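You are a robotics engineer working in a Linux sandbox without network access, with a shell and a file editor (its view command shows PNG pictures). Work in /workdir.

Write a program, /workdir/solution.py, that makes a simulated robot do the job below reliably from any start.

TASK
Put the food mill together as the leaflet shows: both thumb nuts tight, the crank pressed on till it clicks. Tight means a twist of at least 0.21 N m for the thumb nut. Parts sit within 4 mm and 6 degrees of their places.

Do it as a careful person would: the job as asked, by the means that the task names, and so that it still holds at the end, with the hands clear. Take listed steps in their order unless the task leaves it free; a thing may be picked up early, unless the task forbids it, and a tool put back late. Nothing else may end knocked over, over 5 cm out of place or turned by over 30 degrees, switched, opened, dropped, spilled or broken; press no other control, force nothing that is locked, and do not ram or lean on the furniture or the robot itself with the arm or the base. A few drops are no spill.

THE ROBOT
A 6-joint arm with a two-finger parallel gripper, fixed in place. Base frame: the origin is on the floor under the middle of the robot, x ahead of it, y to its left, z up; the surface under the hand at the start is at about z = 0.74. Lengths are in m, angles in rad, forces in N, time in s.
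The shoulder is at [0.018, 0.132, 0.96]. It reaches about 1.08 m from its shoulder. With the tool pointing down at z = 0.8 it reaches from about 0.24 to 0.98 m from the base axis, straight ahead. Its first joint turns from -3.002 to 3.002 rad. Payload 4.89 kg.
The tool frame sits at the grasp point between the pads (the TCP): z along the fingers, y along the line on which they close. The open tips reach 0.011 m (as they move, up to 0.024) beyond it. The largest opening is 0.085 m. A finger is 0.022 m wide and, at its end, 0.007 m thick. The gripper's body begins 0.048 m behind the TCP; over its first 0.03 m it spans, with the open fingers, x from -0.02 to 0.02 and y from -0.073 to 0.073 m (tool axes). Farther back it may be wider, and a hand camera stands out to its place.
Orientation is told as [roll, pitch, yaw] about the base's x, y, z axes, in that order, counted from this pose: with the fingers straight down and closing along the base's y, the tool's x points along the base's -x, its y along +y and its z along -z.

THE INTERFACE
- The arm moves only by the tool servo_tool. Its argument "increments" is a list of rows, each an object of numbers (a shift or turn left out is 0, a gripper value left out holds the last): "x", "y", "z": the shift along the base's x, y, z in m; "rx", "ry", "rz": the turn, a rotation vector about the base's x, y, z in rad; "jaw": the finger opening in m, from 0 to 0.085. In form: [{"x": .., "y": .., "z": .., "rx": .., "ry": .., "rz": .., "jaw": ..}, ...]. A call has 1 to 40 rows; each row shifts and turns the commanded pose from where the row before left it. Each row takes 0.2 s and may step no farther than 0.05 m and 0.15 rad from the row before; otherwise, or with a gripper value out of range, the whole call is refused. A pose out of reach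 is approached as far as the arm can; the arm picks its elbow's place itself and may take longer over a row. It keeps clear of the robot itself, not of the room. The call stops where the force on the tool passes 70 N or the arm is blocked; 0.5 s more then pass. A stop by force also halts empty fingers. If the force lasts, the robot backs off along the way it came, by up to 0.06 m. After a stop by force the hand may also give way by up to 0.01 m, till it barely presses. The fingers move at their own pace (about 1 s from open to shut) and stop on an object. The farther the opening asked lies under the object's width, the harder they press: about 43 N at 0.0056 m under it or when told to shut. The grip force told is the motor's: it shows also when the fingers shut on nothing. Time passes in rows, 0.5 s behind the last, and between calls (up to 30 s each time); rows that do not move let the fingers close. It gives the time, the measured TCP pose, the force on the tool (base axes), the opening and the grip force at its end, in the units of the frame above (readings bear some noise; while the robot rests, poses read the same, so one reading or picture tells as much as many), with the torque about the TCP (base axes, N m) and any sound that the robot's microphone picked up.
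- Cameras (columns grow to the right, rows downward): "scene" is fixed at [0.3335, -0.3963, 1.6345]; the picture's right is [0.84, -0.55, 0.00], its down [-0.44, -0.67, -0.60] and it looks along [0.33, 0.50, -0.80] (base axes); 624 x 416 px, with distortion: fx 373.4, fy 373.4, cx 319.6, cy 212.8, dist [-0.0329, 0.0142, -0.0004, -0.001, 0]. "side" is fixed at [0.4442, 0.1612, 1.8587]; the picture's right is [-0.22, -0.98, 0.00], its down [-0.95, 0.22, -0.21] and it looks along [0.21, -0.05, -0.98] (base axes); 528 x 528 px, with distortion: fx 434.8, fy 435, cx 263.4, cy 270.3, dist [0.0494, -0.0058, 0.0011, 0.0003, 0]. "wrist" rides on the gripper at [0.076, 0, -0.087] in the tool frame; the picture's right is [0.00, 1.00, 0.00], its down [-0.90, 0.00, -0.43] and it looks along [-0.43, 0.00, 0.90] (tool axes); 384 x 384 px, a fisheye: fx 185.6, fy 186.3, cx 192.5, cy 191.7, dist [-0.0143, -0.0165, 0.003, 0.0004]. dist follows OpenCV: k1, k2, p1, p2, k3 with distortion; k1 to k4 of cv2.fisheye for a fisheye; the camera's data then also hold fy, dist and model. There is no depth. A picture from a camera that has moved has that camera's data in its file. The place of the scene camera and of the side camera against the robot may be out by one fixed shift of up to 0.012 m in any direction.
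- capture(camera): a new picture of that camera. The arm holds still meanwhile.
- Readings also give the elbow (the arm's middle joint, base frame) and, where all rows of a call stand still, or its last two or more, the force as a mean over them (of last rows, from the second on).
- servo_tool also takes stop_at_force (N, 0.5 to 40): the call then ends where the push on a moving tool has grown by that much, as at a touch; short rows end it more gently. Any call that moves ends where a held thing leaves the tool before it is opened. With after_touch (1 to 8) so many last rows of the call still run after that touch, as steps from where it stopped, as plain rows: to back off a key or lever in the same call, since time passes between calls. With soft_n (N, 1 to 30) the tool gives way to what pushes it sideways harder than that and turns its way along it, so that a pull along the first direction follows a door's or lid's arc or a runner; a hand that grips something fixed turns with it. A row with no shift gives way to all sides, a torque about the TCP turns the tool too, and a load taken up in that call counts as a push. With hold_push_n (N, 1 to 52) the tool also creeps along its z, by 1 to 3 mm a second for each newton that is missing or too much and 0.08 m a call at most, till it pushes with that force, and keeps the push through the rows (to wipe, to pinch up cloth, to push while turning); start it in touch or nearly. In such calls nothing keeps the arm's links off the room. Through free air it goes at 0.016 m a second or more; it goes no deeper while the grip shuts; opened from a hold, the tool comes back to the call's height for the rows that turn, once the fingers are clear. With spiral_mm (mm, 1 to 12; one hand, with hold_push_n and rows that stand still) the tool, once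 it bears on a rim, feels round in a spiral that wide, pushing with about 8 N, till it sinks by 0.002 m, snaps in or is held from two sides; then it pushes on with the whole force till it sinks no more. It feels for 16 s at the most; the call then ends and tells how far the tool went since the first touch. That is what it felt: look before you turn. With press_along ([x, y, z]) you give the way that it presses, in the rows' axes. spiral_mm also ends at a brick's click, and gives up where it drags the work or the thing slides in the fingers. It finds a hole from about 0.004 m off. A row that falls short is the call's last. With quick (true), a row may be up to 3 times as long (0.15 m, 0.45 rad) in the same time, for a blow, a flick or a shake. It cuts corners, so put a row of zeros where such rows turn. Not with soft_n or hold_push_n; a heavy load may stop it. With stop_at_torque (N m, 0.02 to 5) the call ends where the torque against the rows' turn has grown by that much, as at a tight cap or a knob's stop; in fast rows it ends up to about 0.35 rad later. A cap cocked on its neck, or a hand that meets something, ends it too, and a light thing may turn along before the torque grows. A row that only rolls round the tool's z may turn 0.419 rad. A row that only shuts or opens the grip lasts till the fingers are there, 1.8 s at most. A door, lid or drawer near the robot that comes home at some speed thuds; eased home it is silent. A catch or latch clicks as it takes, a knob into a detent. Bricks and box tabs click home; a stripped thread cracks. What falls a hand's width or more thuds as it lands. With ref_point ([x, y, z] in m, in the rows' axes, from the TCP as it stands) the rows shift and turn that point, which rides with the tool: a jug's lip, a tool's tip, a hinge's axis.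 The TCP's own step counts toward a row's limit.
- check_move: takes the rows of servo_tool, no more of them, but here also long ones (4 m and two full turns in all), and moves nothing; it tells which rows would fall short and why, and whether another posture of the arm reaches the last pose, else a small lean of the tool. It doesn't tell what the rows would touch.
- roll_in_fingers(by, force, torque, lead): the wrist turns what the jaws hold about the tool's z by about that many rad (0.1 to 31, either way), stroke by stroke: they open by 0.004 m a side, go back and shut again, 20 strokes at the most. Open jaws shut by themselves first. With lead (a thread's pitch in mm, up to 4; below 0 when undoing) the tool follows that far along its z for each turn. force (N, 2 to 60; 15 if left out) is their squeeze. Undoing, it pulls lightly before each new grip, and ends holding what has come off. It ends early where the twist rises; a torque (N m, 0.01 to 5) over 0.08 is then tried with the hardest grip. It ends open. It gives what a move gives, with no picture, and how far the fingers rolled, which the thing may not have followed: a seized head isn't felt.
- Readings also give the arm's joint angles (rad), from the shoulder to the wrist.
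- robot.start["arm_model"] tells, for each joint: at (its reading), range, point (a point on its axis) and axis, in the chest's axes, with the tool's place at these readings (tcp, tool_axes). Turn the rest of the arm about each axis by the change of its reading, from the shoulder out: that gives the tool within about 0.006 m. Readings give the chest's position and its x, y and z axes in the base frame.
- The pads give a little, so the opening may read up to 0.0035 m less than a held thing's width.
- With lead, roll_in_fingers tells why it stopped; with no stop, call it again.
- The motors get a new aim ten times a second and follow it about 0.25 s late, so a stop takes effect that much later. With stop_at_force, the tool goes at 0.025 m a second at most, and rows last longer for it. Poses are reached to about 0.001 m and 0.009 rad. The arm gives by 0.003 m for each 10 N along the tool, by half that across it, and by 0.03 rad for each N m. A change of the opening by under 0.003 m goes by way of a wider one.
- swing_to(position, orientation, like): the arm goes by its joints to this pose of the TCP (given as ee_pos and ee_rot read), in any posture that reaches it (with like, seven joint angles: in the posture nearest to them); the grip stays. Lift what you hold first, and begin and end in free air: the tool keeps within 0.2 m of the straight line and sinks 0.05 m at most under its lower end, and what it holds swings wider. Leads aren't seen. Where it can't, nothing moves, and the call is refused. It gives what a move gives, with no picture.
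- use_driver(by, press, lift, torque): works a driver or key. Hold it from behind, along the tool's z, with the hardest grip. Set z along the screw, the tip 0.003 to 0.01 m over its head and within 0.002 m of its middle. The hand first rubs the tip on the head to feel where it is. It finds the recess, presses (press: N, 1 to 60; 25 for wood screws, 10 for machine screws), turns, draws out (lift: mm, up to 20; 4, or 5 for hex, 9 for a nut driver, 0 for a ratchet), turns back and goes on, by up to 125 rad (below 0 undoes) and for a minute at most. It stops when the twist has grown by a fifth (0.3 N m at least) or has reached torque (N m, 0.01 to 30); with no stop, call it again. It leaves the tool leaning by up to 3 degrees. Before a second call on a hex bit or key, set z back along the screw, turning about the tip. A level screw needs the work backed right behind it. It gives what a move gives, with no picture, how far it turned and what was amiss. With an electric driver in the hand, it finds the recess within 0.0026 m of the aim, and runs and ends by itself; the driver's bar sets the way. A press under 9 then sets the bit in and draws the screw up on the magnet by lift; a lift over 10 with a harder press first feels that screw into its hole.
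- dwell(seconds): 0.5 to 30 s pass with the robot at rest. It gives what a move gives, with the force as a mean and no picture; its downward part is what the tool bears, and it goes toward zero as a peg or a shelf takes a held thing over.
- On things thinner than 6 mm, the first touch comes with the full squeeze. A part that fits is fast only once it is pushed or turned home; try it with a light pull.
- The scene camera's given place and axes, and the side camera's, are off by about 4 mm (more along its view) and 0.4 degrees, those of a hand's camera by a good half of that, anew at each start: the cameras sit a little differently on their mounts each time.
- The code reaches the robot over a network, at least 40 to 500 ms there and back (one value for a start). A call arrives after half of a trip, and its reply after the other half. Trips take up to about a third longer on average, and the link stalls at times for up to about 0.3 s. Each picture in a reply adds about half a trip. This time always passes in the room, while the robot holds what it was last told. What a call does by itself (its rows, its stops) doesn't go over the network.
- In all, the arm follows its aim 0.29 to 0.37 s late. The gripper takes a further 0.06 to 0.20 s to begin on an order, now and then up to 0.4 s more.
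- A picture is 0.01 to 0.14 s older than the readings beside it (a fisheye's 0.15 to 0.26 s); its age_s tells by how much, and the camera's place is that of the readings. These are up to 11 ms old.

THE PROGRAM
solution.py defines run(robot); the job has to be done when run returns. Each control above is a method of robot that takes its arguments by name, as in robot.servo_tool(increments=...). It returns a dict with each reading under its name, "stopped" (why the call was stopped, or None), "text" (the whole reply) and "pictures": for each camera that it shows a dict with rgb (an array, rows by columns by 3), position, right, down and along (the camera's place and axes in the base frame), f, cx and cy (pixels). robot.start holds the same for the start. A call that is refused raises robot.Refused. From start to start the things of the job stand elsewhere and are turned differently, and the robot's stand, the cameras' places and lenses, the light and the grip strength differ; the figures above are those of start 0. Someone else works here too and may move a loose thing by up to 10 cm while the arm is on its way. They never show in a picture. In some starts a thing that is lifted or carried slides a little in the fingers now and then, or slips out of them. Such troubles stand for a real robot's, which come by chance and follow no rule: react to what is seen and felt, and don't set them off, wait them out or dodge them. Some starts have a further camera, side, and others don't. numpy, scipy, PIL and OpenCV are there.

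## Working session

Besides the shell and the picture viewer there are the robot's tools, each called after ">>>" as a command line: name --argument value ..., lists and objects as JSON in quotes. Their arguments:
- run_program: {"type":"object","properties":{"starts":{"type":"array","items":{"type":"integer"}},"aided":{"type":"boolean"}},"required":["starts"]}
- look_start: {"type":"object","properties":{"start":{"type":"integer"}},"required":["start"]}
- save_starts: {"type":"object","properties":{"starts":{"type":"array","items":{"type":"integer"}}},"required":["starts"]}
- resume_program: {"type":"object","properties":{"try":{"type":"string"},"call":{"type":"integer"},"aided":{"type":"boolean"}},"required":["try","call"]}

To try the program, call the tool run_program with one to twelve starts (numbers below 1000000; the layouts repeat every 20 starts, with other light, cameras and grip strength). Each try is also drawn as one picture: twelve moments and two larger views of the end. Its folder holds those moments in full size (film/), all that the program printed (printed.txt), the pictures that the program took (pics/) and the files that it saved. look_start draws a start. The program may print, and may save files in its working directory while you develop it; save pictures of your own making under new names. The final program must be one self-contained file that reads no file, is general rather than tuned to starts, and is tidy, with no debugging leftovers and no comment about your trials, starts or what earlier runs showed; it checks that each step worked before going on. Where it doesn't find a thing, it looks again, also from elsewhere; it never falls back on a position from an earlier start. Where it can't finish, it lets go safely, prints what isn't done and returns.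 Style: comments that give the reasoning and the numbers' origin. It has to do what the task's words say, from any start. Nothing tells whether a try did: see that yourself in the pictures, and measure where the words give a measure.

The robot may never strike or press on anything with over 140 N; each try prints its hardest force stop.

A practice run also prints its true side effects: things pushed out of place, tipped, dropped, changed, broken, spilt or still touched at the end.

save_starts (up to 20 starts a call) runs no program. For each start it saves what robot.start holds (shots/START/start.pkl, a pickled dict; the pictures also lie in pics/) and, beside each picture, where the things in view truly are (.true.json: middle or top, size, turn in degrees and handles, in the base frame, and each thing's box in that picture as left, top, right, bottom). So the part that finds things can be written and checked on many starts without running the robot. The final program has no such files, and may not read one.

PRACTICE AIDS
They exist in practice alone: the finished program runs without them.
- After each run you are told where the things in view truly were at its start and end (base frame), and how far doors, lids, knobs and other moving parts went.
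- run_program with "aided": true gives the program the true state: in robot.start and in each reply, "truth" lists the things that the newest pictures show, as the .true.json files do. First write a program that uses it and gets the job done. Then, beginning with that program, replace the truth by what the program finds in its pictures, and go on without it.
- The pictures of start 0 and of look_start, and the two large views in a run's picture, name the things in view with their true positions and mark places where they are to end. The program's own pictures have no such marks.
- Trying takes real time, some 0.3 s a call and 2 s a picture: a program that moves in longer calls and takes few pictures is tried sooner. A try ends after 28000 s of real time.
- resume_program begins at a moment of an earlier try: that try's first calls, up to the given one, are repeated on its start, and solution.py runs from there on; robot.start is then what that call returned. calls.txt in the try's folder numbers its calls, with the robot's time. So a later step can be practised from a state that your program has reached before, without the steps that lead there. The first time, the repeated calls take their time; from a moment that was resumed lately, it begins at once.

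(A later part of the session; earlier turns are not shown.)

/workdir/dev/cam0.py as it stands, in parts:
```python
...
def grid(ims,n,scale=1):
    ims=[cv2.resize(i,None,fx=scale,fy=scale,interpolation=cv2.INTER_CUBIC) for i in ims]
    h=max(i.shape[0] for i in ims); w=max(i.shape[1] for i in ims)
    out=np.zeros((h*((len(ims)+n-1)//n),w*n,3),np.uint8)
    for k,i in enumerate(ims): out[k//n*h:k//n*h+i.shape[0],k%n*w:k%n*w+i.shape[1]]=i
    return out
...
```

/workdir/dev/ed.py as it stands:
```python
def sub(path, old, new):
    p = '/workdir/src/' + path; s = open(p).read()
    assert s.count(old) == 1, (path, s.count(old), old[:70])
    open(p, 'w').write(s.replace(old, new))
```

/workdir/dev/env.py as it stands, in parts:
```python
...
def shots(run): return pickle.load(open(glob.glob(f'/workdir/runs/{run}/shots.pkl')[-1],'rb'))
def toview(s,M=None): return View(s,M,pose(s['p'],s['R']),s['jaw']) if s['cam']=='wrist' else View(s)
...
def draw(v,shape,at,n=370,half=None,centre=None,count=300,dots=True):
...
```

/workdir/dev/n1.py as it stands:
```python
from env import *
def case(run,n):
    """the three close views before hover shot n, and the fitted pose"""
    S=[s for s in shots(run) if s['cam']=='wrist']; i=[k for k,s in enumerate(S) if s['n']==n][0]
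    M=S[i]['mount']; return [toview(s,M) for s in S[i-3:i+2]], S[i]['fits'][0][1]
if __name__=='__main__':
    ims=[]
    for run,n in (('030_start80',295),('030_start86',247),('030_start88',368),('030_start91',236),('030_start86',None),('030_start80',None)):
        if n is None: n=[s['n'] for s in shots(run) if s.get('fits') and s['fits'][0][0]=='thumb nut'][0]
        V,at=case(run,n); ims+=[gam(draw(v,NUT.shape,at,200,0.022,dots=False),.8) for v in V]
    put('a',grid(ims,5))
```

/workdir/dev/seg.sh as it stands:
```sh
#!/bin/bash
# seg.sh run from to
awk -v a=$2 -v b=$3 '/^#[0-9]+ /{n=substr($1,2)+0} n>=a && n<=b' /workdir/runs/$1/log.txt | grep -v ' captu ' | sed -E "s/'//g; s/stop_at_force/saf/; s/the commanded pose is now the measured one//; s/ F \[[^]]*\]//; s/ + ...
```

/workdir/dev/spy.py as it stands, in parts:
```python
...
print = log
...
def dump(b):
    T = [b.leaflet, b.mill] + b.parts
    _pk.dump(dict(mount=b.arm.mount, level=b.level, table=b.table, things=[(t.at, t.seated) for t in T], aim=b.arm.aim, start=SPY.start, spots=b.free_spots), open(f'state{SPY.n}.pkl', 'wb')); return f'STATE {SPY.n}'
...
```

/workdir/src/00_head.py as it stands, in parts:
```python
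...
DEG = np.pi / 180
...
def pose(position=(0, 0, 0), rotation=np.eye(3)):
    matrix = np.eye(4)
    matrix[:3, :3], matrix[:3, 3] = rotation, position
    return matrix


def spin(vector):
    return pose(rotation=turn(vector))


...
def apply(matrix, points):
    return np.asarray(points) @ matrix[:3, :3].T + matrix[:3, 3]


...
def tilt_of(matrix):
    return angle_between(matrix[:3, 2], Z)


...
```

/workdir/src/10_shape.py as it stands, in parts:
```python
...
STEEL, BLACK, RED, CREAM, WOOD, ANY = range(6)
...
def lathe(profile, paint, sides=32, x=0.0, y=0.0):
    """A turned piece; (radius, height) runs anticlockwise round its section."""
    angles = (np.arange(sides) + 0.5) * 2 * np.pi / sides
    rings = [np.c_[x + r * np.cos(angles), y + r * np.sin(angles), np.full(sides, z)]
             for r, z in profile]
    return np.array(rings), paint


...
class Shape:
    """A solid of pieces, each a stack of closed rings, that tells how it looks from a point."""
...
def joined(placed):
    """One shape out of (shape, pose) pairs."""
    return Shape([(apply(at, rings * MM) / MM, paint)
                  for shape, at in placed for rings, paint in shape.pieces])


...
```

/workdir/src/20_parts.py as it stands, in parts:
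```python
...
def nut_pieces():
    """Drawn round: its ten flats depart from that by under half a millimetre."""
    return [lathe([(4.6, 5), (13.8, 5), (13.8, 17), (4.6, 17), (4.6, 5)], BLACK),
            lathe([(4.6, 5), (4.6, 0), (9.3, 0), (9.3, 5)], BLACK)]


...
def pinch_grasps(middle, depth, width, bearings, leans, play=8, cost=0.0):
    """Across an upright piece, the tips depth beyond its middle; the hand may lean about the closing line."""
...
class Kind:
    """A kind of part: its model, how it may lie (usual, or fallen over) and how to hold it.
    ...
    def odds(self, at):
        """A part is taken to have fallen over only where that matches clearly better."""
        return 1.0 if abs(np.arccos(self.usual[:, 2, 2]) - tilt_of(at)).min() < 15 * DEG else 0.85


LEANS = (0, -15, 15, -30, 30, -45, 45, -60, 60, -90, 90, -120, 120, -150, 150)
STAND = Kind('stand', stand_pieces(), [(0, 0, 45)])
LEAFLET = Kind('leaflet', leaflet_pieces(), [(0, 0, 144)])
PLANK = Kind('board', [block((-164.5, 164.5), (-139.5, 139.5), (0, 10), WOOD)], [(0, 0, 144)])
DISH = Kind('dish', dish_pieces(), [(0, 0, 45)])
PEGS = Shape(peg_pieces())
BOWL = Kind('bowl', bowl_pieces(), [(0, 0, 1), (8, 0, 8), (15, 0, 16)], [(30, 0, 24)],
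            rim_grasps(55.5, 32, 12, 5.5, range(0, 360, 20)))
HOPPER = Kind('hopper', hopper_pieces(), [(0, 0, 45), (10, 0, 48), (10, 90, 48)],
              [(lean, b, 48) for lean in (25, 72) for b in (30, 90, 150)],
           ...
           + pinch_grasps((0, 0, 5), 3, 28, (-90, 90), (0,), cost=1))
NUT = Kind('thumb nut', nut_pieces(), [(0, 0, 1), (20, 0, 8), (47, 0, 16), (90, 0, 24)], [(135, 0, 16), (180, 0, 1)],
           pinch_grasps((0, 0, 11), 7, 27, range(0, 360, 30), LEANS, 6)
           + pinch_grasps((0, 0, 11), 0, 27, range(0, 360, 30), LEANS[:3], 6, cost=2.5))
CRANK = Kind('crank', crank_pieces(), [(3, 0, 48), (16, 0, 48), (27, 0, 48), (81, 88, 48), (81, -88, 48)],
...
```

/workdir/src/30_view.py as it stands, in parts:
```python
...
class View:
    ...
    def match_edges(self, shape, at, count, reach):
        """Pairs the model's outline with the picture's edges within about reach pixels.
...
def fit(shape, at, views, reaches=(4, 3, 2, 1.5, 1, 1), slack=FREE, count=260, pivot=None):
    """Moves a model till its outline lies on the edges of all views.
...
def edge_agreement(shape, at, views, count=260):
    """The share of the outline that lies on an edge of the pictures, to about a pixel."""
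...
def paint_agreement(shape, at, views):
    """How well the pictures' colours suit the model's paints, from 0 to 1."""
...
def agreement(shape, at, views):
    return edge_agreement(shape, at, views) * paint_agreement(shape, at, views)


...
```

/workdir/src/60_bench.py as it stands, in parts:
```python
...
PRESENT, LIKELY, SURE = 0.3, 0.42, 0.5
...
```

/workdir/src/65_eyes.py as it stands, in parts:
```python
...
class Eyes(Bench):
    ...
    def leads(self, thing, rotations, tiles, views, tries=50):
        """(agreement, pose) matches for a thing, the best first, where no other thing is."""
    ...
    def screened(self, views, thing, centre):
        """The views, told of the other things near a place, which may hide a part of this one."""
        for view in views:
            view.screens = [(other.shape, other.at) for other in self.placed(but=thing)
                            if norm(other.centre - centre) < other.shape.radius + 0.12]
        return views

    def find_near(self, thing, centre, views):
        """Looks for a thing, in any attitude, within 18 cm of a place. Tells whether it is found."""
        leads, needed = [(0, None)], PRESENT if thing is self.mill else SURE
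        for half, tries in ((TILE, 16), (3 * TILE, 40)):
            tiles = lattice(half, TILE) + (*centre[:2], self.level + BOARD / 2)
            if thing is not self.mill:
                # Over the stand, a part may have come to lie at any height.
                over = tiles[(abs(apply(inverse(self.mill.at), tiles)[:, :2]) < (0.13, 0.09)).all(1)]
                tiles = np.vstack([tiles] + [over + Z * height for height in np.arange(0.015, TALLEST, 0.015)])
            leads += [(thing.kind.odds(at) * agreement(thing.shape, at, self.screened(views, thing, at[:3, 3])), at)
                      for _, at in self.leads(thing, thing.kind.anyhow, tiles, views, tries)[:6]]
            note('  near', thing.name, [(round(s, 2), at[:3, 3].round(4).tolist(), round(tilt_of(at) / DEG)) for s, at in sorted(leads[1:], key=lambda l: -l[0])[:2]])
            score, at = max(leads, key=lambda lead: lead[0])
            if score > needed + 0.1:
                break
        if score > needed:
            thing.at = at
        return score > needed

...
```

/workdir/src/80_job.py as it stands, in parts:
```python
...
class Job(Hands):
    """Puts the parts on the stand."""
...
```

```bash
cd /workdir/dev && export OMP_NUM_THREADS=1 OPENBLAS_NUM_THREADS=1 && cat > n2.py <<'E'
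from n1 import *
FL=pose(Z*0.011)@spin(X*np.pi)@pose(-Z*0.011)
def hits(shape,at,views):
    return np.concatenate([c*np.exp(-.5*m**2) for _,_,m,c in (v.match_edges(shape,at,260,1) for v in views)])
C=[('030_start80',295),('030_start86',247),('030_start88',368),('030_start91',236)]
for r in sorted(glob.glob('/workdir/runs/029_*')):
    r=os.path.basename(r); 
    try: C.append((r,[s['n'] for s in shots(r) if s.get('fits') and s['fits'][0][0]=='thumb nut'][0]))
    except Exception as e: print(r,e)
for run,n in C:
    V,at=case(run,n); V=V[:3]
    out=[]
    for a in (at,at@FL):
        a=fit(NUT.shape,a,V,(2,1.5,1,1))
        h=hits(NUT.shape,a,V)
        out.append('low %.4f tilt %3.0f edge %.2f paint %.2f n %d'%(apply(a,NUT.shape.corners)[:,2].min(),tilt_of(a)/DEG,h.mean(),paint_agreement(NUT.shape,a,V),len(h)))
    print(run,n,' | '.join(out))
E
python3 n2.py; cd ..; dev/seg.sh 030_start90 340 392 170
```

```text
030_start80 295 low 0.7466 tilt   2 edge 0.74 paint 0.80 n 603 | low 0.7511 tilt 179 edge 0.77 paint 0.74 n 717
030_start86 247 low 0.7335 tilt   5 edge 0.81 paint 0.91 n 611 | low 0.7386 tilt 178 edge 0.81 paint 0.91 n 718
030_start88 368 low 0.7452 tilt   3 edge 0.77 paint 0.90 n 605 | low 0.7503 tilt 179 edge 0.74 paint 0.87 n 717
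030_start91 236 low 0.7332 tilt  17 edge 0.69 paint 0.93 n 618 | low 0.7352 tilt 158 edge 0.60 paint 0.91 n 695
029_start54 206 low 0.7399 tilt   2 edge 0.79 paint 0.86 n 606 | low 0.7434 tilt 174 edge 0.58 paint 0.83 n 712
029_start55 202 low 0.7505 tilt   2 edge 0.83 paint 0.78 n 612 | low 0.7549 tilt 175 edge 0.56 paint 0.78 n 716
029_start58 194 low 0.7400 tilt   1 edge 0.84 paint 0.93 n 608 | low 0.7442 tilt 175 edge 0.61 paint 0.92 n 709
029_start59 218 low 0.7399 tilt   2 edge 0.84 paint 0.98 n 613 | low 0.7435 tilt 173 edge 0.60 paint 0.96 n 711
029_start63 194 low 0.7503 tilt   1 edge 0.81 paint 0.92 n 609 | low 0.7552 tilt 176 edge 0.53 paint 0.88 n 713
029_start65 222 low 0.7405 tilt   2 edge 0.83 paint 0.84 n 611 | low 0.7443 tilt 174 edge 0.59 paint 0.85 n 714
029_start67 193 low 0.7505 tilt   2 edge 0.87 paint 0.84 n 611 | low 0.7548 tilt 175 edge 0.63 paint 0.81 n 709
029_start69 198 low 0.7501 tilt   3 edge 0.84 paint 0.78 n 609 | low 0.7547 tilt 175 edge 0.61 paint 0.77 n 711
029_start70 195 low 0.7400 tilt   2 edge 0.86 paint 0.91 n 611 | low 0.7434 tilt 172 edge 0.60 paint 0.90 n 715
029_start72 223 low 0.7403 tilt   0 edge 0.83 paint 0.90 n 610 | low 0.7446 tilt 175 edge 0.63 paint 0.89 n 713
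029_start76 194 low 0.7398 tilt   2 edge 0.82 paint 0.96 n 610 | low 0.7441 tilt 175 edge 0.55 paint 0.92 n 717
029_start77 216 low 0.7500 tilt   2 edge 0.85 paint 0.79 n 604 | low 0.7545 tilt 175 edge 0.60 paint 0.76 n 708
#340 servo {n: 6, d: [80.8, 43.5, 0.6], jaw: 0.085} 766.3 [0.7153, -0.2171, 0.8284] [0.31, 0.49, 0.14] T [-0.01, -0.03, 0.02] w 0.0846 0.0 
#342 servo {n: 5, d: [41.7, -80.6, -0.4], jaw: 0.085} 768.2 [0.7562, -0.2977, 0.8269] [0.73, -0.21, -0.04] T [-0.02, 0.03, 0.01] w 0.0846 0.0 
 near thumb nut [(0.62, [0.7601, -0.1854, 0.7448], 6), (0.56, [0.7572, -0.1827, 0.7463], 15)]
#344 servo {n: 5, d: [47.7, 23.2, 4.2], jaw: 0.085} 770.8 [0.8035, -0.2735, 0.8308] [0.44, 0.29, 0.17] T [-0.02, 0.0, 0.02] w 0.0846 0.1 
#346 servo {n: 6, d: [-46.3, 79.2, 4.3], jaw: 0.085} 772.9 [0.7567, -0.1948, 0.8375] [0.51, 0.48, 0.32] T [-0.05, -0.01, -0.01] w 0.0846 0.1 
#348 servo {n: 5, d: [-79.1, -46.0, -4.8], jaw: 0.085} 774.7 [0.6778, -0.2397, 0.8296] [-0.65, -0.19, -0.05] T [0.0, -0.01, 0.0] w 0.0846 0.0 
 near thumb nut [(0.66, [0.7603, -0.1844, 0.7449], 5), (0.63, [0.7603, -0.1845, 0.7449], 5)]
 grasp 5.7167105398348745 198 5
 grasp 0.7167105398348745 None None
 grasp -4.2832894601651255 None None
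#350 servo {n: 11, d: [74.9, 54.7, 3.7], jaw: 0.039} 784.3 [0.7532, -0.185, 0.834] [0.04, 0.28, 0.33] T [-0.02, 0.01, -0.02] w 0.0399 0.2 
 hover [ 0.7604 -0.1848 0.7448] 5.5 0.58 
#352 servo {saf: 4, n: 4, d: [4.3, 1.4, -54.7]} 787.8 [0.7602, -0.1833, 0.7773] [-0.15, -0.29, 0.01] T [0.01, 0.0, 0.0] w 0.0399 0.1 
 hover [ 0.76 -0.1848 0.7449] 3.3 0.67 
#354 servo {n: 2, d: [0.0, 0.0, 0.0], jaw: 0.0} 789.5 [0.7602, -0.1834, 0.7774] [0.11, 0.02, 0.29] T [-0.03, 0.01, -0.04] w 0.0279 27.8 
#355 servo {saf: 12, n: 6, d: [0.0, 0.0, 35.0]} 792.0 [0.7574, -0.1838, 0.8137] [-0.13, -0.11, 0.01] T [0.01, -0.01, 0.0] w 0.0279 27.8 
 hold [-0.7 0.1 0.5] [0.1 3.3 0.1] edge 0.54 -> 0.65 
#357 servo {n: 10, d: [-15.5, 131.8, 157.7]} 795.1 [0.7435, -0.0528, 0.9728] [-0.22, 0.2, -0.16] T [0.04, 0.0, 0.0] w 0.0279 27.6 
 hold [ 0.1 -0.1 0.2] [ 0.3 1.4 -0.2] edge 0.50 -> 0.59 
 mill 1 [ 0.2 0.1 -0. ] -0.11 edge 0.81 from 0.81 
#359 servo {saf: 4, n: 3, d: [-0.6, 0.4, -24.8]} 797.5 [0.742, -0.0518, 0.9475] [0.02, 0.23, -0.45] T [-0.05, -0.02, -0.01] w 0.0279 27.4 
 hold [-1.3 0.1 2.2] [ 0.2 -3.9 0. ] edge 0.44 -> 0.54 WIDE 
 mill 1 [ 0.4 0. -0. ] -0.12 edge 0.82 from 0.81 
#361 servo {n: 3, d: [-0.3, -0.2, -4.0]} 799.7 [0.7419, -0.0527, 0.9433] [-0.08, -0.08, -0.48] T [-0.01, 0.03, 0.0] w 0.0279 28.5 
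#362 servo {saf: 4, n: 13, d: [0.0, 0.3, -11.0]} 803.0 [0.7411, -0.0523, 0.9336] [-0.59, -0.17, 2.8] T [0.0, -0.02, 0.0] w 0.0279 28.1 
 hold [0.1 0.1 0.1] [-0.2 -0.8 0. ] edge 0.51 -> 0.53 
 peck [[0.3, -0.5, -6.8]] [0. 0. 0.]
#364 servo {n: 1, d: [0.0, 0.0, 0.0]} 804.1 [0.7412, -0.0523, 0.9335] [-0.49, -0.23, 2.74] T [0.0, 0.0, 0.0] w 0.0279 27.3 
#365 servo {saf: 3, n: 15, d: [0.0, 0.0, -18.1]} 805.2 [0.7413, -0.0522, 0.9336] T [0.02, 0.0, -0.03] w 0.0279 27.6 stopped in row 3: the force on the tool changed by as 
#366 servo {n: 2, d: [0.0, 0.0, 0.0]} 806.3 [0.7405, -0.0515, 0.9334] [-0.02, -0.16, 0.1] T [0.01, 0.0, 0.01] w 0.0279 27.7 
 hold [0. 0. 0.] [0. 0. 0.] edge 0.58 -> 0.58 
 down [-1.2 0.6 14. ] 0.7 [-0.02 -0.16 0.1 ] [0.01 0. 0.01]
#368 servo {n: 1, d: [0.0, 0.0, 1.0]} 807.4 [0.7404, -0.0513, 0.9347] T [-0.05, -0.02, -0.02] w 0.0279 28.0 
#369 servo {saf: 4, n: 15, d: [0.0, 0.0, -19.3]} 808.9 [0.7408, -0.0529, 0.9336] T [0.01, -0.01, -0.02] w 0.0279 28.1 stopped in row 5: the force on the tool changed by a
#370 servo {n: 2, d: [0.0, 0.0, 0.0]} 810.0 [0.7408, -0.0527, 0.9336] [0.29, -0.01, 0.15] T [0.0, -0.03, 0.02] w 0.0279 28.5 
 hold [-0.2 0. 0.1] [-0.2 -0.4 0.1] edge 0.54 -> 0.58 
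 down [-0.5 -0.6 14.1] 1.2 [ 0.29 -0.01 0.15] [ 0. -0.03 0.02]
#372 servo {n: 1, d: [0.1, 0.0, 1.0]} 811.1 [0.7409, -0.0525, 0.9346] T [0.03, 0.02, -0.02] w 0.0279 27.5 
#373 servo {saf: 5, n: 15, d: [0.0, 0.0, -19.1]} 812.4 [0.7407, -0.0525, 0.9336] T [0.02, 0.01, -0.02] w 0.0279 27.8 stopped in row 3: the force on the tool changed by as
#374 servo {n: 2, d: [0.0, 0.0, 0.0]} 813.5 [0.7407, -0.0525, 0.9336] [-0.01, -0.04, 0.16] T [-0.03, 0.0, 0.04] w 0.0279 27.7 
 hold [-0.1 -0. 0.1] [-0.1 0.1 0.1] edge 0.57 -> 0.58 
 down [-0.6 -0.4 14. ] 1.1 [-0.01 -0.04 0.16] [-0.03 0. 0.04]
#376 servo {n: 1, d: [0.0, 0.0, 1.0]} 814.6 [0.7408, -0.0523, 0.9345] T [-0.01, 0.03, -0.02] w 0.0279 27.6 
#377 servo {saf: 6, n: 15, d: [0.0, 0.0, -18.9]} 816.1 [0.7414, -0.0528, 0.9333] T [0.03, 0.02, 0.01] w 0.0279 27.8 stopped in row 5: the force on the tool changed by as 
#378 servo {n: 2, d: [0.0, 0.0, 0.0]} 817.2 [0.7413, -0.0528, 0.9333] [-0.26, -0.1, 0.27] T [-0.01, -0.01, -0.01] w 0.0279 28.4 
 hold [ 0.1 -0. -0. ] [-0.1 0.2 0. ] edge 0.57 -> 0.59 
 down [-0.1 -0.6 13.8] 1.0 [-0.26 -0.1 0.27] [-0.01 -0.01 -0.01]
#380 servo {n: 1, d: [-0.1, 0.0, 1.0]} 818.3 [0.7404, -0.0532, 0.9344] T [0.01, 0.02, -0.03] w 0.0279 27.8 
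#381 servo {saf: 7, n: 15, d: [0.0, 0.0, -18.9]} 819.8 [0.7406, -0.0535, 0.9336] T [-0.01, 0.0, -0.02] w 0.0279 27.7 stopped in row 5: the force on the tool changed by as
#382 servo {n: 2, d: [0.0, 0.0, 0.0]} 821.0 [0.7405, -0.0534, 0.9336] [0.28, 0.01, 0.13] T [-0.04, -0.02, 0.0] w 0.0279 28.2 
 hold [ 0.3 -0. -0. ] [-0. -0.1 0. ] edge 0.58 -> 0.61 
 down [-1.2 -1.2 14.1] 1.1 [0.28 0.01 0.13] [-0.04 -0.02 0. ]
#384 servo {n: 2, d: [0.0, 0.0, 0.0], jaw: 0.039} 823.1 [0.7405, -0.0534, 0.9336] [-0.07, -0.02, -0.19] T [-0.01, 0.02, -0.01] w 0.0395 0.0 
#385 servo {saf: 8, n: 4, d: [-2.3, -1.1, 44.9]} 826.1 [0.739, -0.0534, 0.9797] [-0.14, -0.15, 0.21] T [-0.02, 0.0, 0.02] w 0.0395 0.1 
#386 servo {n: 5, d: [72.3, -69.8, 6.0], jaw: 0.085} 827.9 [0.8078, -0.1251, 0.984] [0.31, -0.5, 0.25] T [0.02, -0.01, -0.01] w 0.0852 0.1 
#388 servo {n: 5, d: [-58.4, 70.4, 0.3], jaw: 0.085} 829.8 [0.7482, -0.0554, 0.9817] [-0.75, 0.13, -0.14] T [0.02, -0.02, -0.01] w 0.0852 0.1 
#390 servo {n: 5, d: [70.8, 60.3, 1.0], jaw: 0.085} 831.6 [0.8218, 0.0069, 0.9846] [0.4, 0.27, 0.21] T [0.0, -0.04, 0.01] w 0.0852 0.1 
 mill 3 [ 0.2 0. -0. ] 0.08 edge 0.74 from 0.73 
PLACED thumb nut [ 90. -3.7 153.4] 0.8 edge 0.22 
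Setback: the thumb nut is not where it was put.
#392 servo {n: 4, d: [0.0, 0.0, 0.0]} 833.6 [0.8218, 0.007, 0.9846] [0.06, -0.02, -0.06] T [0.0, -0.01, 0.02] w 0.0852 0.0 
```

```bash
cd /workdir/dev && export OMP_NUM_THREADS=1 OPENBLAS_NUM_THREADS=1 && cat > n2.py <<'E'
from n1 import *
FL=pose(Z*0.011)@spin(X*np.pi)@pose(-Z*0.011)
BOSS=Shape([lathe([(4.6, 1), (4.6, 0), (9.3, 0), (9.3, 1)], BLACK)])
def hits(shape,at,views):
    return np.concatenate([c*np.exp(-.5*m**2) for _,_,m,c in (v.match_edges(shape,at,260,1) for v in views)])
C=[]
for r in sorted(glob.glob('/workdir/runs/030_*'))+sorted(glob.glob('/workdir/runs/029_*')):
    r=os.path.basename(r); S=[s for s in shots(r) if s['cam']=='wrist']
    for i,s in enumerate(S):
        if s.get('fits') and s['fits'][0][0]=='thumb nut' and all('fits' not in t for t in S[i-3:i]) and 0.035<s['jaw']<0.045:
            C.append((r,s['n'],S[i-3:i+2],s['mount'],s['fits'][0][1]))
pickle.dump(C,open('nutcases.pkl','wb'))
for run,n,S,M,at in C:
    V=[toview(s,M) for s in S[:3]]
    out=[]
    for a in (at,at@FL):
        b=edge_agreement(BOSS,a,V)
        a=fit(NUT.shape,a,V,(2,1.5,1,1))
        h=hits(NUT.shape,a,V)
        out.append('low %.4f tilt %3.0f edge %.2f boss %.2f %.2f'%(apply(a,NUT.shape.corners)[:,2].min(),tilt_of(a)/DEG,h.mean(),b,edge_agreement(BOSS,a,V)))
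    print(run,n,' | '.join(out))
E
python3 n2.py
```

```text
030_start80 255 low 0.7501 tilt   2 edge 0.81 boss 0.27 0.30 | low 0.7548 tilt 176 edge 0.56 boss 0.23 0.24
030_start80 280 low 0.7492 tilt  90 edge 0.74 boss 0.72 0.71 | low 0.7496 tilt  90 edge 0.58 boss 0.32 0.35
030_start80 295 low 0.7466 tilt   2 edge 0.74 boss 0.26 0.28 | low 0.7511 tilt 179 edge 0.77 boss 0.69 0.73
030_start80 328 low 0.8802 tilt   3 edge 0.71 boss 0.29 0.29 | low 0.8852 tilt 178 edge 0.69 boss 0.55 0.57
030_start81 214 low 0.7396 tilt   5 edge 0.78 boss 0.23 0.23 | low 0.7431 tilt 170 edge 0.55 boss 0.25 0.25
030_start81 239 low 0.7404 tilt   2 edge 0.74 boss 0.41 0.40 | low 0.7439 tilt 173 edge 0.54 boss 0.27 0.29
030_start81 253 low 0.7396 tilt   3 edge 0.73 boss 0.32 0.33 | low 0.7430 tilt 171 edge 0.55 boss 0.28 0.29
030_start81 269 low 0.7405 tilt   2 edge 0.73 boss 0.41 0.40 | low 0.7446 tilt 175 edge 0.54 boss 0.28 0.30
030_start81 283 low 0.7395 tilt   5 edge 0.70 boss 0.35 0.32 | low 0.7450 tilt 176 edge 0.51 boss 0.33 0.30
030_start81 299 low 0.7399 tilt   5 edge 0.74 boss 0.35 0.33 | low 0.7435 tilt 171 edge 0.53 boss 0.28 0.30
030_start81 313 low 0.7397 tilt   5 edge 0.72 boss 0.38 0.37 | low 0.7429 tilt 170 edge 0.53 boss 0.26 0.29
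030_start81 329 low 0.7398 tilt   5 edge 0.74 boss 0.34 0.35 | low 0.7432 tilt 169 edge 0.54 boss 0.32 0.29
030_start81 343 low 0.7398 tilt   6 edge 0.74 boss 0.36 0.36 | low 0.7433 tilt 169 edge 0.53 boss 0.27 0.26
030_start81 357 low 0.7395 tilt   6 edge 0.70 boss 0.37 0.37 | low 0.7424 tilt 170 edge 0.54 boss 0.27 0.29
030_start81 371 low 0.7395 tilt   6 edge 0.73 boss 0.35 0.34 | low 0.7428 tilt 170 edge 0.53 boss 0.28 0.30
030_start81 460 low 0.7506 tilt   2 edge 0.84 boss 0.23 0.25 | low 0.7544 tilt 173 edge 0.61 boss 0.26 0.28
030_start81 479 low 0.7505 tilt   3 edge 0.83 boss 0.23 0.22 | low 0.7548 tilt 174 edge 0.60 boss 0.23 0.25
030_start82 219 low 0.7507 tilt   2 edge 0.85 boss 0.30 0.31 | low 0.7552 tilt 176 edge 0.58 boss 0.19 0.19
030_start82 244 low 0.7395 tilt   5 edge 0.77 boss 0.29 0.28 | low 0.7429 tilt 171 edge 0.56 boss 0.23 0.27
030_start82 314 low 0.7401 tilt   2 edge 0.83 boss 0.21 0.22 | low 0.7435 tilt 171 edge 0.58 boss 0.22 0.27
030_start82 333 low 0.7401 tilt   2 edge 0.85 boss 0.39 0.39 | low 0.7437 tilt 172 edge 0.60 boss 0.22 0.29
030_start84 215 low 0.7501 tilt   2 edge 0.81 boss 0.32 0.31 | low 0.7548 tilt 176 edge 0.56 boss 0.24 0.24
030_start84 234 low 0.7539 tilt   6 edge 0.68 boss 0.26 0.21 | low 0.7581 tilt 172 edge 0.49 boss 0.22 0.29
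030_start84 321 low 0.7507 tilt   0 edge 0.84 boss 0.25 0.26 | low 0.7543 tilt 174 edge 0.59 boss 0.22 0.26
030_start84 340 low 0.7503 tilt   1 edge 0.84 boss 0.23 0.22 | low 0.7546 tilt 174 edge 0.58 boss 0.19 0.23
030_start86 222 low 0.7502 tilt   2 edge 0.81 boss 0.24 0.26 | low 0.7549 tilt 176 edge 0.56 boss 0.24 0.25
030_start86 247 low 0.7335 tilt   5 edge 0.81 boss 0.41 0.38 | low 0.7386 tilt 178 edge 0.81 boss 0.63 0.74
030_start88 229 low 0.7499 tilt   2 edge 0.79 boss 0.20 0.19 | low 0.7550 tilt 178 edge 0.52 boss 0.19 0.18
030_start88 248 low 0.7395 tilt   3 edge 0.73 boss 0.29 0.27 | low 0.7425 tilt 170 edge 0.50 boss 0.15 0.19
030_start88 321 low 0.7432 tilt  22 edge 0.74 boss 0.20 0.19 | low 0.7463 tilt 157 edge 0.50 boss 0.17 0.19
030_start88 368 low 0.7452 tilt   3 edge 0.77 boss 0.31 0.31 | low 0.7503 tilt 179 edge 0.74 boss 0.58 0.62
030_start90 226 low 0.7392 tilt   2 edge 0.87 boss 0.31 0.31 | low 0.7435 tilt 174 edge 0.58 boss 0.21 0.20
030_start90 251 low 0.7390 tilt  29 edge 0.79 boss 0.25 0.25 | low 0.7407 tilt 150 edge 0.55 boss 0.28 0.29
030_start90 326 low 0.7495 tilt   2 edge 0.84 boss 0.28 0.29 | low 0.7538 tilt 174 edge 0.58 boss 0.20 0.22
030_start90 351 low 0.7441 tilt   5 edge 0.70 boss 0.26 0.26 | low 0.7495 tilt 179 edge 0.73 boss 0.58 0.69
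030_start91 211 low 0.7394 tilt  19 edge 0.85 boss 0.44 0.44 | low 0.7426 tilt 159 edge 0.61 boss 0.31 0.31
030_start91 236 low 0.7332 tilt  17 edge 0.69 boss 0.18 0.21 | low 0.7352 tilt 158 edge 0.60 boss 0.36 0.40
030_start91 280 low 0.8784 tilt  20 edge 0.62 boss 0.31 0.31 | low 0.8813 tilt 159 edge 0.53 boss 0.35 0.35
030_start91 320 low 0.8779 tilt  22 edge 0.58 boss 0.34 0.29 | low 0.8809 tilt 151 edge 0.55 boss 0.38 0.41
030_start91 343 low 0.8779 tilt  18 edge 0.60 boss 0.32 0.30 | low 0.8810 tilt 151 edge 0.58 boss 0.36 0.44
030_start91 417 low 0.8791 tilt  12 edge 0.63 boss 0.39 0.36 | low 0.8840 tilt 175 edge 0.66 boss 0.43 0.54
030_start91 457 low 0.8778 tilt  29 edge 0.64 boss 0.41 0.41 | low 0.8796 tilt 150 edge 0.57 boss 0.36 0.39
030_start91 521 low 0.8937 tilt  22 edge 0.69 boss 0.31 0.32 | low 0.8963 tilt 156 edge 0.78 boss 0.78 0.82
030_start91 561 low 0.8797 tilt   4 edge 0.66 boss 0.27 0.27 | low 0.8855 tilt 179 edge 0.66 boss 0.49 0.53
030_start91 604 low 0.8787 tilt   6 edge 0.68 boss 0.40 0.34 | low 0.8835 tilt 176 edge 0.69 boss 0.32 0.56
030_start91 659 low 0.8934 tilt  24 edge 0.71 boss 0.30 0.35 | low 0.8963 tilt 155 edge 0.73 boss 0.64 0.71
029_start54 206 low 0.7399 tilt   2 edge 0.79 boss 0.33 0.32 | low 0.7434 tilt 174 edge 0.58 boss 0.28 0.29
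029_start54 290 low 0.7505 tilt   2 edge 0.86 boss 0.34 0.34 | low 0.7550 tilt 177 edge 0.60 boss 0.26 0.25
029_start55 202 low 0.7505 tilt   2 edge 0.83 boss 0.22 0.25 | low 0.7549 tilt 175 edge 0.56 boss 0.19 0.20
029_start55 365 low 0.7395 tilt   1 edge 0.81 boss 0.22 0.23 | low 0.7436 tilt 175 edge 0.54 boss 0.18 0.17
029_start58 194 low 0.7400 tilt   1 edge 0.84 boss 0.27 0.28 | low 0.7442 tilt 175 edge 0.61 boss 0.27 0.28
029_start58 269 low 0.7499 tilt   1 edge 0.79 boss 0.30 0.30 | low 0.7549 tilt 176 edge 0.57 boss 0.26 0.30
029_start59 218 low 0.7399 tilt   2 edge 0.84 boss 0.32 0.33 | low 0.7435 tilt 173 edge 0.60 boss 0.28 0.28
029_start59 306 low 0.7393 tilt  17 edge 0.85 boss 0.28 0.29 | low 0.7429 tilt 162 edge 0.62 boss 0.32 0.34
029_start63 194 low 0.7503 tilt   1 edge 0.81 boss 0.29 0.30 | low 0.7552 tilt 176 edge 0.53 boss 0.15 0.17
029_start63 217 low 0.7507 tilt   1 edge 0.84 boss 0.29 0.31 | low 0.7552 tilt 176 edge 0.56 boss 0.18 0.17
029_start63 380 low 0.7387 tilt  91 edge 0.73 boss 0.79 0.79 | low 0.7392 tilt  89 edge 0.53 boss 0.17 0.17
029_start63 394 low 0.7391 tilt  91 edge 0.72 boss 0.67 0.66 | low 0.7395 tilt  90 edge 0.55 boss 0.33 0.36
029_start63 412 low 0.7392 tilt  91 edge 0.77 boss 0.68 0.69 | low 0.7387 tilt  88 edge 0.55 boss 0.18 0.19
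029_start65 222 low 0.7405 tilt   2 edge 0.83 boss 0.32 0.33 | low 0.7443 tilt 174 edge 0.59 boss 0.26 0.27
029_start65 319 low 0.7509 tilt   2 edge 0.82 boss 0.28 0.30 | low 0.7553 tilt 174 edge 0.57 boss 0.22 0.24
029_start67 193 low 0.7505 tilt   2 edge 0.87 boss 0.31 0.33 | low 0.7548 tilt 175 edge 0.63 boss 0.27 0.29
029_start67 272 low 0.7401 tilt   3 edge 0.78 boss 0.25 0.25 | low 0.7440 tilt 172 edge 0.59 boss 0.25 0.33
029_start69 198 low 0.7501 tilt   3 edge 0.84 boss 0.34 0.36 | low 0.7547 tilt 175 edge 0.61 boss 0.33 0.31
029_start69 286 low 0.7504 tilt   2 edge 0.88 boss 0.35 0.36 | low 0.7548 tilt 175 edge 0.63 boss 0.30 0.31
029_start70 195 low 0.7400 tilt   2 edge 0.86 boss 0.33 0.33 | low 0.7434 tilt 172 edge 0.60 boss 0.21 0.27
029_start70 281 low 0.7505 tilt   1 edge 0.83 boss 0.28 0.27 | low 0.7545 tilt 174 edge 0.57 boss 0.20 0.23
029_start72 223 low 0.7403 tilt   0 edge 0.83 boss 0.34 0.33 | low 0.7446 tilt 175 edge 0.63 boss 0.36 0.38
029_start72 291 low 0.7393 tilt   4 edge 0.85 boss 0.35 0.32 | low 0.7433 tilt 174 edge 0.64 boss 0.37 0.35
029_start76 194 low 0.7398 tilt   2 edge 0.82 boss 0.23 0.23 | low 0.7441 tilt 175 edge 0.55 boss 0.19 0.19
029_start76 256 low 0.7505 tilt   2 edge 0.84 boss 0.26 0.27 | low 0.7544 tilt 173 edge 0.59 boss 0.21 0.24
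029_start76 274 low 0.7505 tilt   1 edge 0.84 boss 0.27 0.27 | low 0.7548 tilt 175 edge 0.57 boss 0.20 0.21
029_start77 216 low 0.7500 tilt   2 edge 0.85 boss 0.25 0.26 | low 0.7545 tilt 175 edge 0.60 boss 0.22 0.23
029_start77 369 low 0.7385 tilt  91 edge 0.76 boss 0.64 0.64 | low 0.7384 tilt  90 edge 0.59 boss 0.23 0.25
029_start77 387 low 0.7485 tilt  91 edge 0.75 boss 0.67 0.67 | low 0.7488 tilt  88 edge 0.58 boss 0.23 0.25
```

```bash
cd /workdir/dev && export OMP_NUM_THREADS=1 OPENBLAS_NUM_THREADS=1 && cat > n3.py <<'E'
from n1 import *
FL=pose(Z*0.011)@spin(X*np.pi)@pose(-Z*0.011)
ims=[]
for run,n,f in (('030_start91',236,1),('030_start81',239,0),('030_start81',299,0),('030_start81',371,0)):
    V,at=case(run,n)
    if f: at=fit(NUT.shape,at@FL,V[:3])
    ims+=[gam(draw(v,NUT.shape,at,200,0.03 if f else 0.05,dots=f and k<3),.8) for k,v in enumerate(V)]
put('a',grid(ims,5))
E
python3 n3.py; cd ..; grep -v '^#' runs/030_start81/log.txt | sed -n '/PART thumb/,$p' | grep -E 'Setback|grasp [0-9]|hover' | head -50 | cut -c1-120
```

```text
  grasp 6.314780044143486 46 10
  grasp 1.314780044143486 None None
  hover [ 0.7519 -0.1544  0.7402] 4.2 0.84 
  hover [ 0.7517 -0.1542  0.7403] 2.8 0.73 
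Setback: the arm stopped on its way.
  grasp 6.826502120640552 186 2
  grasp 1.8265021206405523 None None
  hover [ 0.9053 -0.2121  0.7408] 2.3 0.79 
  hover [ 0.9055 -0.2121  0.7408] 2.2 0.71 
Setback: the fingers met something at the thumb nut.
  grasp 8.750609905227812 186 5
  grasp 3.7506099052278117 None None
  hover [ 0.9062 -0.2123  0.7403] 1.2 0.77 
  hover [ 0.906  -0.2125  0.7405] 2.4 0.79 
Setback: the thumb nut is not in the fingers as it should be.
  grasp 15.842660071760891 75 2
  grasp 10.842660071760891 None None
  grasp 5.842660071760891 None None
  hover [ 0.9108 -0.2192  0.7409] 0.8 0.8 
  hover [ 0.9107 -0.2195  0.741 ] 1.1 0.68 
Setback: the fingers met something at the thumb nut.
  grasp 13.157802750292044 202 23
  grasp 8.157802750292044 None None
  grasp 3.157802750292044 None None
  hover [ 0.9103 -0.2192  0.7403] 1.6 0.82 
  hover [ 0.91   -0.2191  0.7404] 3.3 0.77 
Setback: the thumb nut is not in the fingers as it should be.
  grasp 17.110820187964848 195 5
  grasp 12.110820187964848 None None
  grasp 7.110820187964848 None None
  hover [ 0.9133 -0.2218  0.7409] 4.2 0.75 
  hover [ 0.9133 -0.2219  0.7409] 4.5 0.74 
Setback: the thumb nut is not in the fingers as it should be.
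  grasp 16.0557413720904 193 18
  grasp 11.055741372090399 None None
  grasp 6.055741372090399 None None
  hover [ 0.9206 -0.2264  0.7407] 3.3 0.75 
  hover [ 0.9202 -0.2264  0.7409] 3.3 0.68 
Setback: the thumb nut is not in the fingers as it should be.
  grasp 17.605798828455455 92 14
  grasp 12.605798828455455 None None
  grasp 7.605798828455455 None None
  hover [ 0.9269 -0.2282  0.7407] 5.8 0.72 
  hover [ 0.9265 -0.2281  0.7409] 3.9 0.73 
Setback: the fingers met something at the thumb nut.
  grasp 15.863853605829883 204 7
  grasp 10.863853605829883 None None
  grasp 5.863853605829883 None None
  hover [ 0.927  -0.2275  0.741 ] 5.4 0.59 
  hover [ 0.926  -0.2272  0.7409] 1.9 0.61 
```

View /workdir/v/a.png

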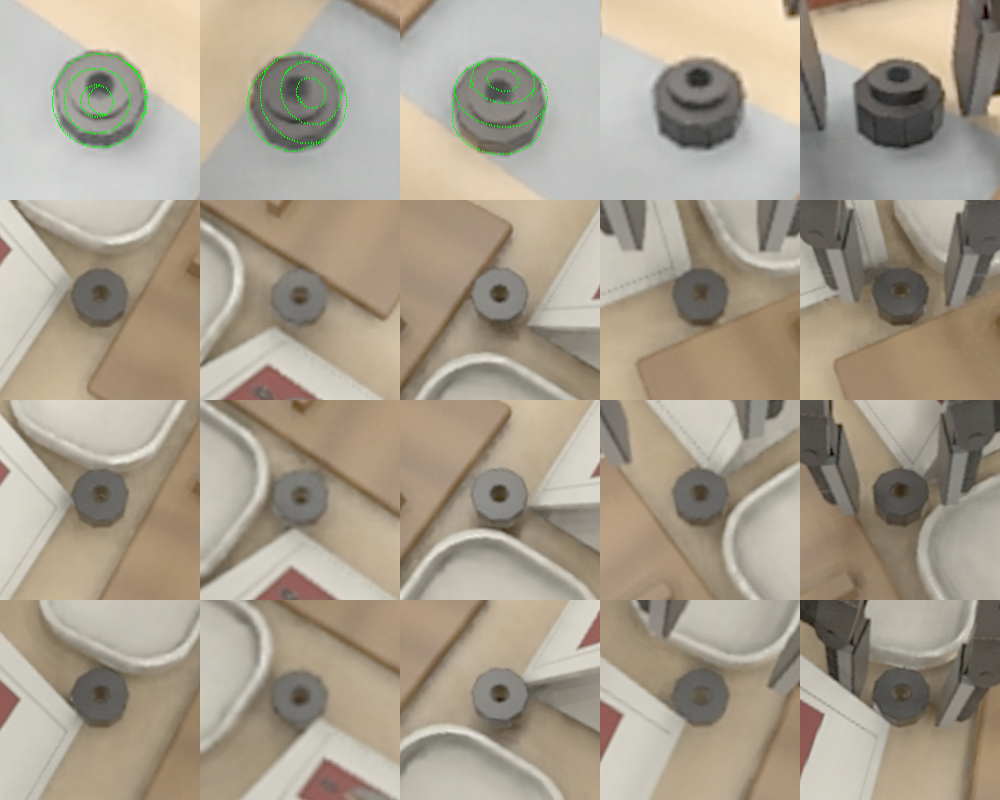

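```bash
cd /workdir/dev && export OMP_NUM_THREADS=1 OPENBLAS_NUM_THREADS=1 && cat t6.py | head -30 && python3 - <<'E'
from ed import sub
sub('20_parts.py','''        return 1.0 if abs(np.arccos(self.usual[:, 2, 2]) - tilt_of(at)).min() < 15 * DEG else 0.85

''','''        return 1.0 if abs(np.arccos(self.usual[:, 2, 2]) - tilt_of(at)).min() < 15 * DEG else 0.85


class NutKind(Kind):
    def odds(self, at):
        """An upturned nut shows every edge of an upright one, and its boss besides.

        Both models suit it alike, so it counts as upturned unless that matches a fifth worse.
        """
        return 1.1 - 0.1 * at[2, 2]

''')
sub('20_parts.py',"""NUT = Kind('thumb nut', nut_pieces(), [(0, 0, 1), (20, 0, 8), (47, 0, 16), (90, 0, 24)], [(135, 0, 16), (180, 0, 1)],
           pinch_grasps((0, 0, 11), 7, 27, range(0, 360, 30), LEANS, 6)
           + pinch""","""NUT = NutKind('thumb nut', nut_pieces(), [(0, 0, 1), (20, 0, 8), (47, 0, 16), (90, 0, 24)],
              [(135, 0, 16), (160, 0, 8), (180, 0, 1)],
              pinch_grasps((0, 0, 11), 7, 27, range(0, 360, 30), LEANS, 6)
              + pinch""")
sub('65_eyes.py','''            leads += [(thing.kind.odds(at) * agreement(thing.shape, at, self.screened(views, thing, at[:3, 3])), at)
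                      for _, at in self.leads(thing, thing.kind.anyhow, tiles, views, tries)[:6]]
''','''            leads += [(odds(at) * agreement(thing.shape, at, self.screened(views, thing, at[:3, 3])), at)
                      for _, at in self.leads(thing, thing.kind.anyhow, tiles, views, tries)[:10]]
''')
sub('65_eyes.py','''        leads, needed = [(0, None)], PRESENT if thing is self.mill else SURE
''','''        leads, odds, needed = [(0, pose())], thing.kind.odds, PRESENT if thing is self.mill else SURE
''')
sub('65_eyes.py','''            score, at = max(leads, key=lambda lead: lead[0])
''','''            score, at = max(leads, key=lambda lead: lead[0])
            score /= max(1, odds(at))
''')
E
cat > n4.py <<'E'
from env import *
C=pickle.load(open('nutcases.pkl','rb'))
class R: pass
def load(run,n):
    fs=sorted(glob.glob(f'/workdir/runs/{run}/state*.pkl'),key=lambda f:int(f.split('state')[-1][:-4]))
    f=[f for f in fs if int(f.split('state')[-1][:-4])<n][-1]
    d=pickle.load(open(f,'rb')); r=R(); r.start=d['start']; b=Job(r)
    b.arm.mount = d['mount']; b.level = d['level']; b.table = d['table']; b.free_spots = d['spots']
    for t, (at, seated) in zip([b.leaflet, b.mill] + b.parts, d['things']):
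        t.at, t.seated = at, seated
        if seated is not None and t is not b.mill: b.mill.shape = joined([(b.mill.shape, pose()), (t.shape, seated)])
    return b,[p for p in b.parts if p.seated is None][0]
if __name__=='__main__':
  import env; env.note=lambda *a:None
  for run,n,S,M,at in C[int(sys.argv[1])::2]:
    V=[toview(s,M) for s in S[:3]]; b,p=load(run,n)
    ok=b.find_near(p,apply(at,NUT.shape.centre),V)
    print(run,n,'was %.4f %3.0f'%(apply(at,NUT.shape.corners)[:,2].min(),tilt_of(at)/DEG),ok,'now %.4f %3.0f'%(apply(p.at,NUT.shape.corners)[:,2].min(),tilt_of(p.at)/DEG),flush=True)
E
(python3 n4.py 0 > /tmp/a0 & python3 n4.py 1 > /tmp/a1; wait); sort /tmp/a0 /tmp/a1 | awk '{d=$5-$9; if (d>8||d<-8||$6!="True"|| $4>0.8) print; else n++} END{print n, "same"}'
```

```text
from env import *
import env, cam0
class Fake:
    class Refused(Exception): pass
    def __init__(s,st): s.start=st
def load(run):
    st=pickle.load(open(sorted(glob.glob(f'/workdir/runs/{run}/state*.pkl'),key=lambda p:int(p.split('state')[-1][:-4]))[0],'rb'))
    j=Job(Fake(st['start'])); j.table=st['table']
    for t,(at,_) in zip([j.leaflet,j.mill]+j.parts,st['things']): t.at=at
    return j,st
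if __name__=='__main__':
    j,st=load('021_start47'); V=[toview(s) for s in shots('021_start47')[:8]]
    for v in V: v.cover(apply(j.leaflet.at, LEAFLET.shape.corners))
    j.parts[6].at=None
    t=time.time(); L=j.leads(j.parts[5],NUT.usual,j.table_tiles(),V); print(time.time()-t)
    for s,at in L[:14]:
        near=nearest_views(V,at[:3,3],4); print(round(s,2),at[:3,3].round(3),round(tilt_of(at)/DEG),len(near),'edge',round(edge_agreement(NUT.shape,at,near),2),'paint',round(paint_agreement(NUT.shape,at,near),2))
    at=pose((.487,-.315,.74)); near=nearest_views(V,at[:3,3],4); at=fit(NUT.shape,at,near); print(at[:3,3],[ (round(edge_agreement(NUT.shape,at,[v]),2),round(paint_agreement(NUT.shape,at,[v]),2)) for v in near], apply(inverse(j.table),at[:3,3]))
030_start80 295 was 0.7463   2 True now 0.7511 179
030_start80 328 was 0.8799   3 False now 0.7478   2
030_start86 247 was 0.7340   5 True now 0.7386 178
030_start88 368 was 0.7450   3 True now 0.7502 179
030_start90 351 was 0.7439   5 True now 0.7495 179
030_start91 236 was 0.7323  19 True now 0.7395 178
030_start91 280 was 0.8784  20 True now 0.8852 179
030_start91 320 was 0.8784  27 True now 0.8043 101
030_start91 343 was 0.8784  27 True now 0.8852 179
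030_start91 417 was 0.8790  14 True now 0.8117 100
030_start91 457 was 0.8768  30 True now 0.8848 178
030_start91 521 was 0.8936  21 True now 0.8934  26
030_start91 561 was 0.8797   4 True now 0.8034  97
030_start91 604 was 0.8777  16 True now 0.8017 101
030_start91 659 was 0.8938  23 True now 0.8964 155
60 same
```

```bash
cd /workdir/dev && export OMP_NUM_THREADS=1 OPENBLAS_NUM_THREADS=1 && cat > n5.py <<'E'
from n4 import *
ims=[]
for run,n,S,M,at in C:
    if (run[-2:],n) not in (('80',328),('91',320),('91',521),('91',561)): continue
    V=[toview(s,M) for s in S[:3]]; b,p=load(run,n)
    print(run,n,at[:3,3],b.mill.at[:3,3])
    ok=b.find_near(p,apply(at,NUT.shape.centre),V)
    ims+=[gam(draw(v,NUT.shape,a,165,0.035,dots=a is not at),.8) for a in (at,p.at) for v in V]
put('a',grid(ims,6))
E
python3 n5.py
```

```text
030_start80 328 [0.69 0.21 0.88] [0.6  0.2  0.74]
  near thumb nut [(np.float64(0.55), [0.6922, 0.2153, 0.9027], 178), (np.float64(0.49), [0.6887, 0.2176, 0.8821], 22)]
  near thumb nut [(np.float64(0.55), [0.6922, 0.2153, 0.9027], 178), (np.float64(0.55), [0.6922, 0.2153, 0.9027], 178)]
030_start91 320 [0.73 0.05 0.88] [0.65 0.08 0.74]
  near thumb nut [(np.float64(0.65), [0.7303, 0.0454, 0.9023], 177), (np.float64(0.65), [0.7304, 0.0453, 0.9022], 178)]
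  near thumb nut [(np.float64(0.73), [0.5939, 0.043, 0.821], 101), (np.float64(0.69), [0.5912, 0.046, 0.8201], 101)]
030_start91 521 [0.73 0.05 0.9 ] [0.65 0.08 0.74]
  near thumb nut [(np.float64(0.56), [0.7274, 0.0459, 0.8975], 26), (np.float64(0.5), [0.7308, 0.0464, 0.9169], 169)]
  near thumb nut [(np.float64(0.56), [0.7274, 0.0459, 0.8975], 26), (np.float64(0.56), [0.7274, 0.0459, 0.8975], 26)]
030_start91 561 [0.73 0.04 0.88] [0.65 0.08 0.74]
  near thumb nut [(np.float64(0.53), [0.7354, 0.046, 0.8825], 29), (np.float64(0.51), [0.7281, 0.0486, 0.8817], 23)]
  near thumb nut [(np.float64(0.68), [0.6007, 0.0339, 0.8192], 97), (np.float64(0.53), [0.7354, 0.046, 0.8825], 29)]
```

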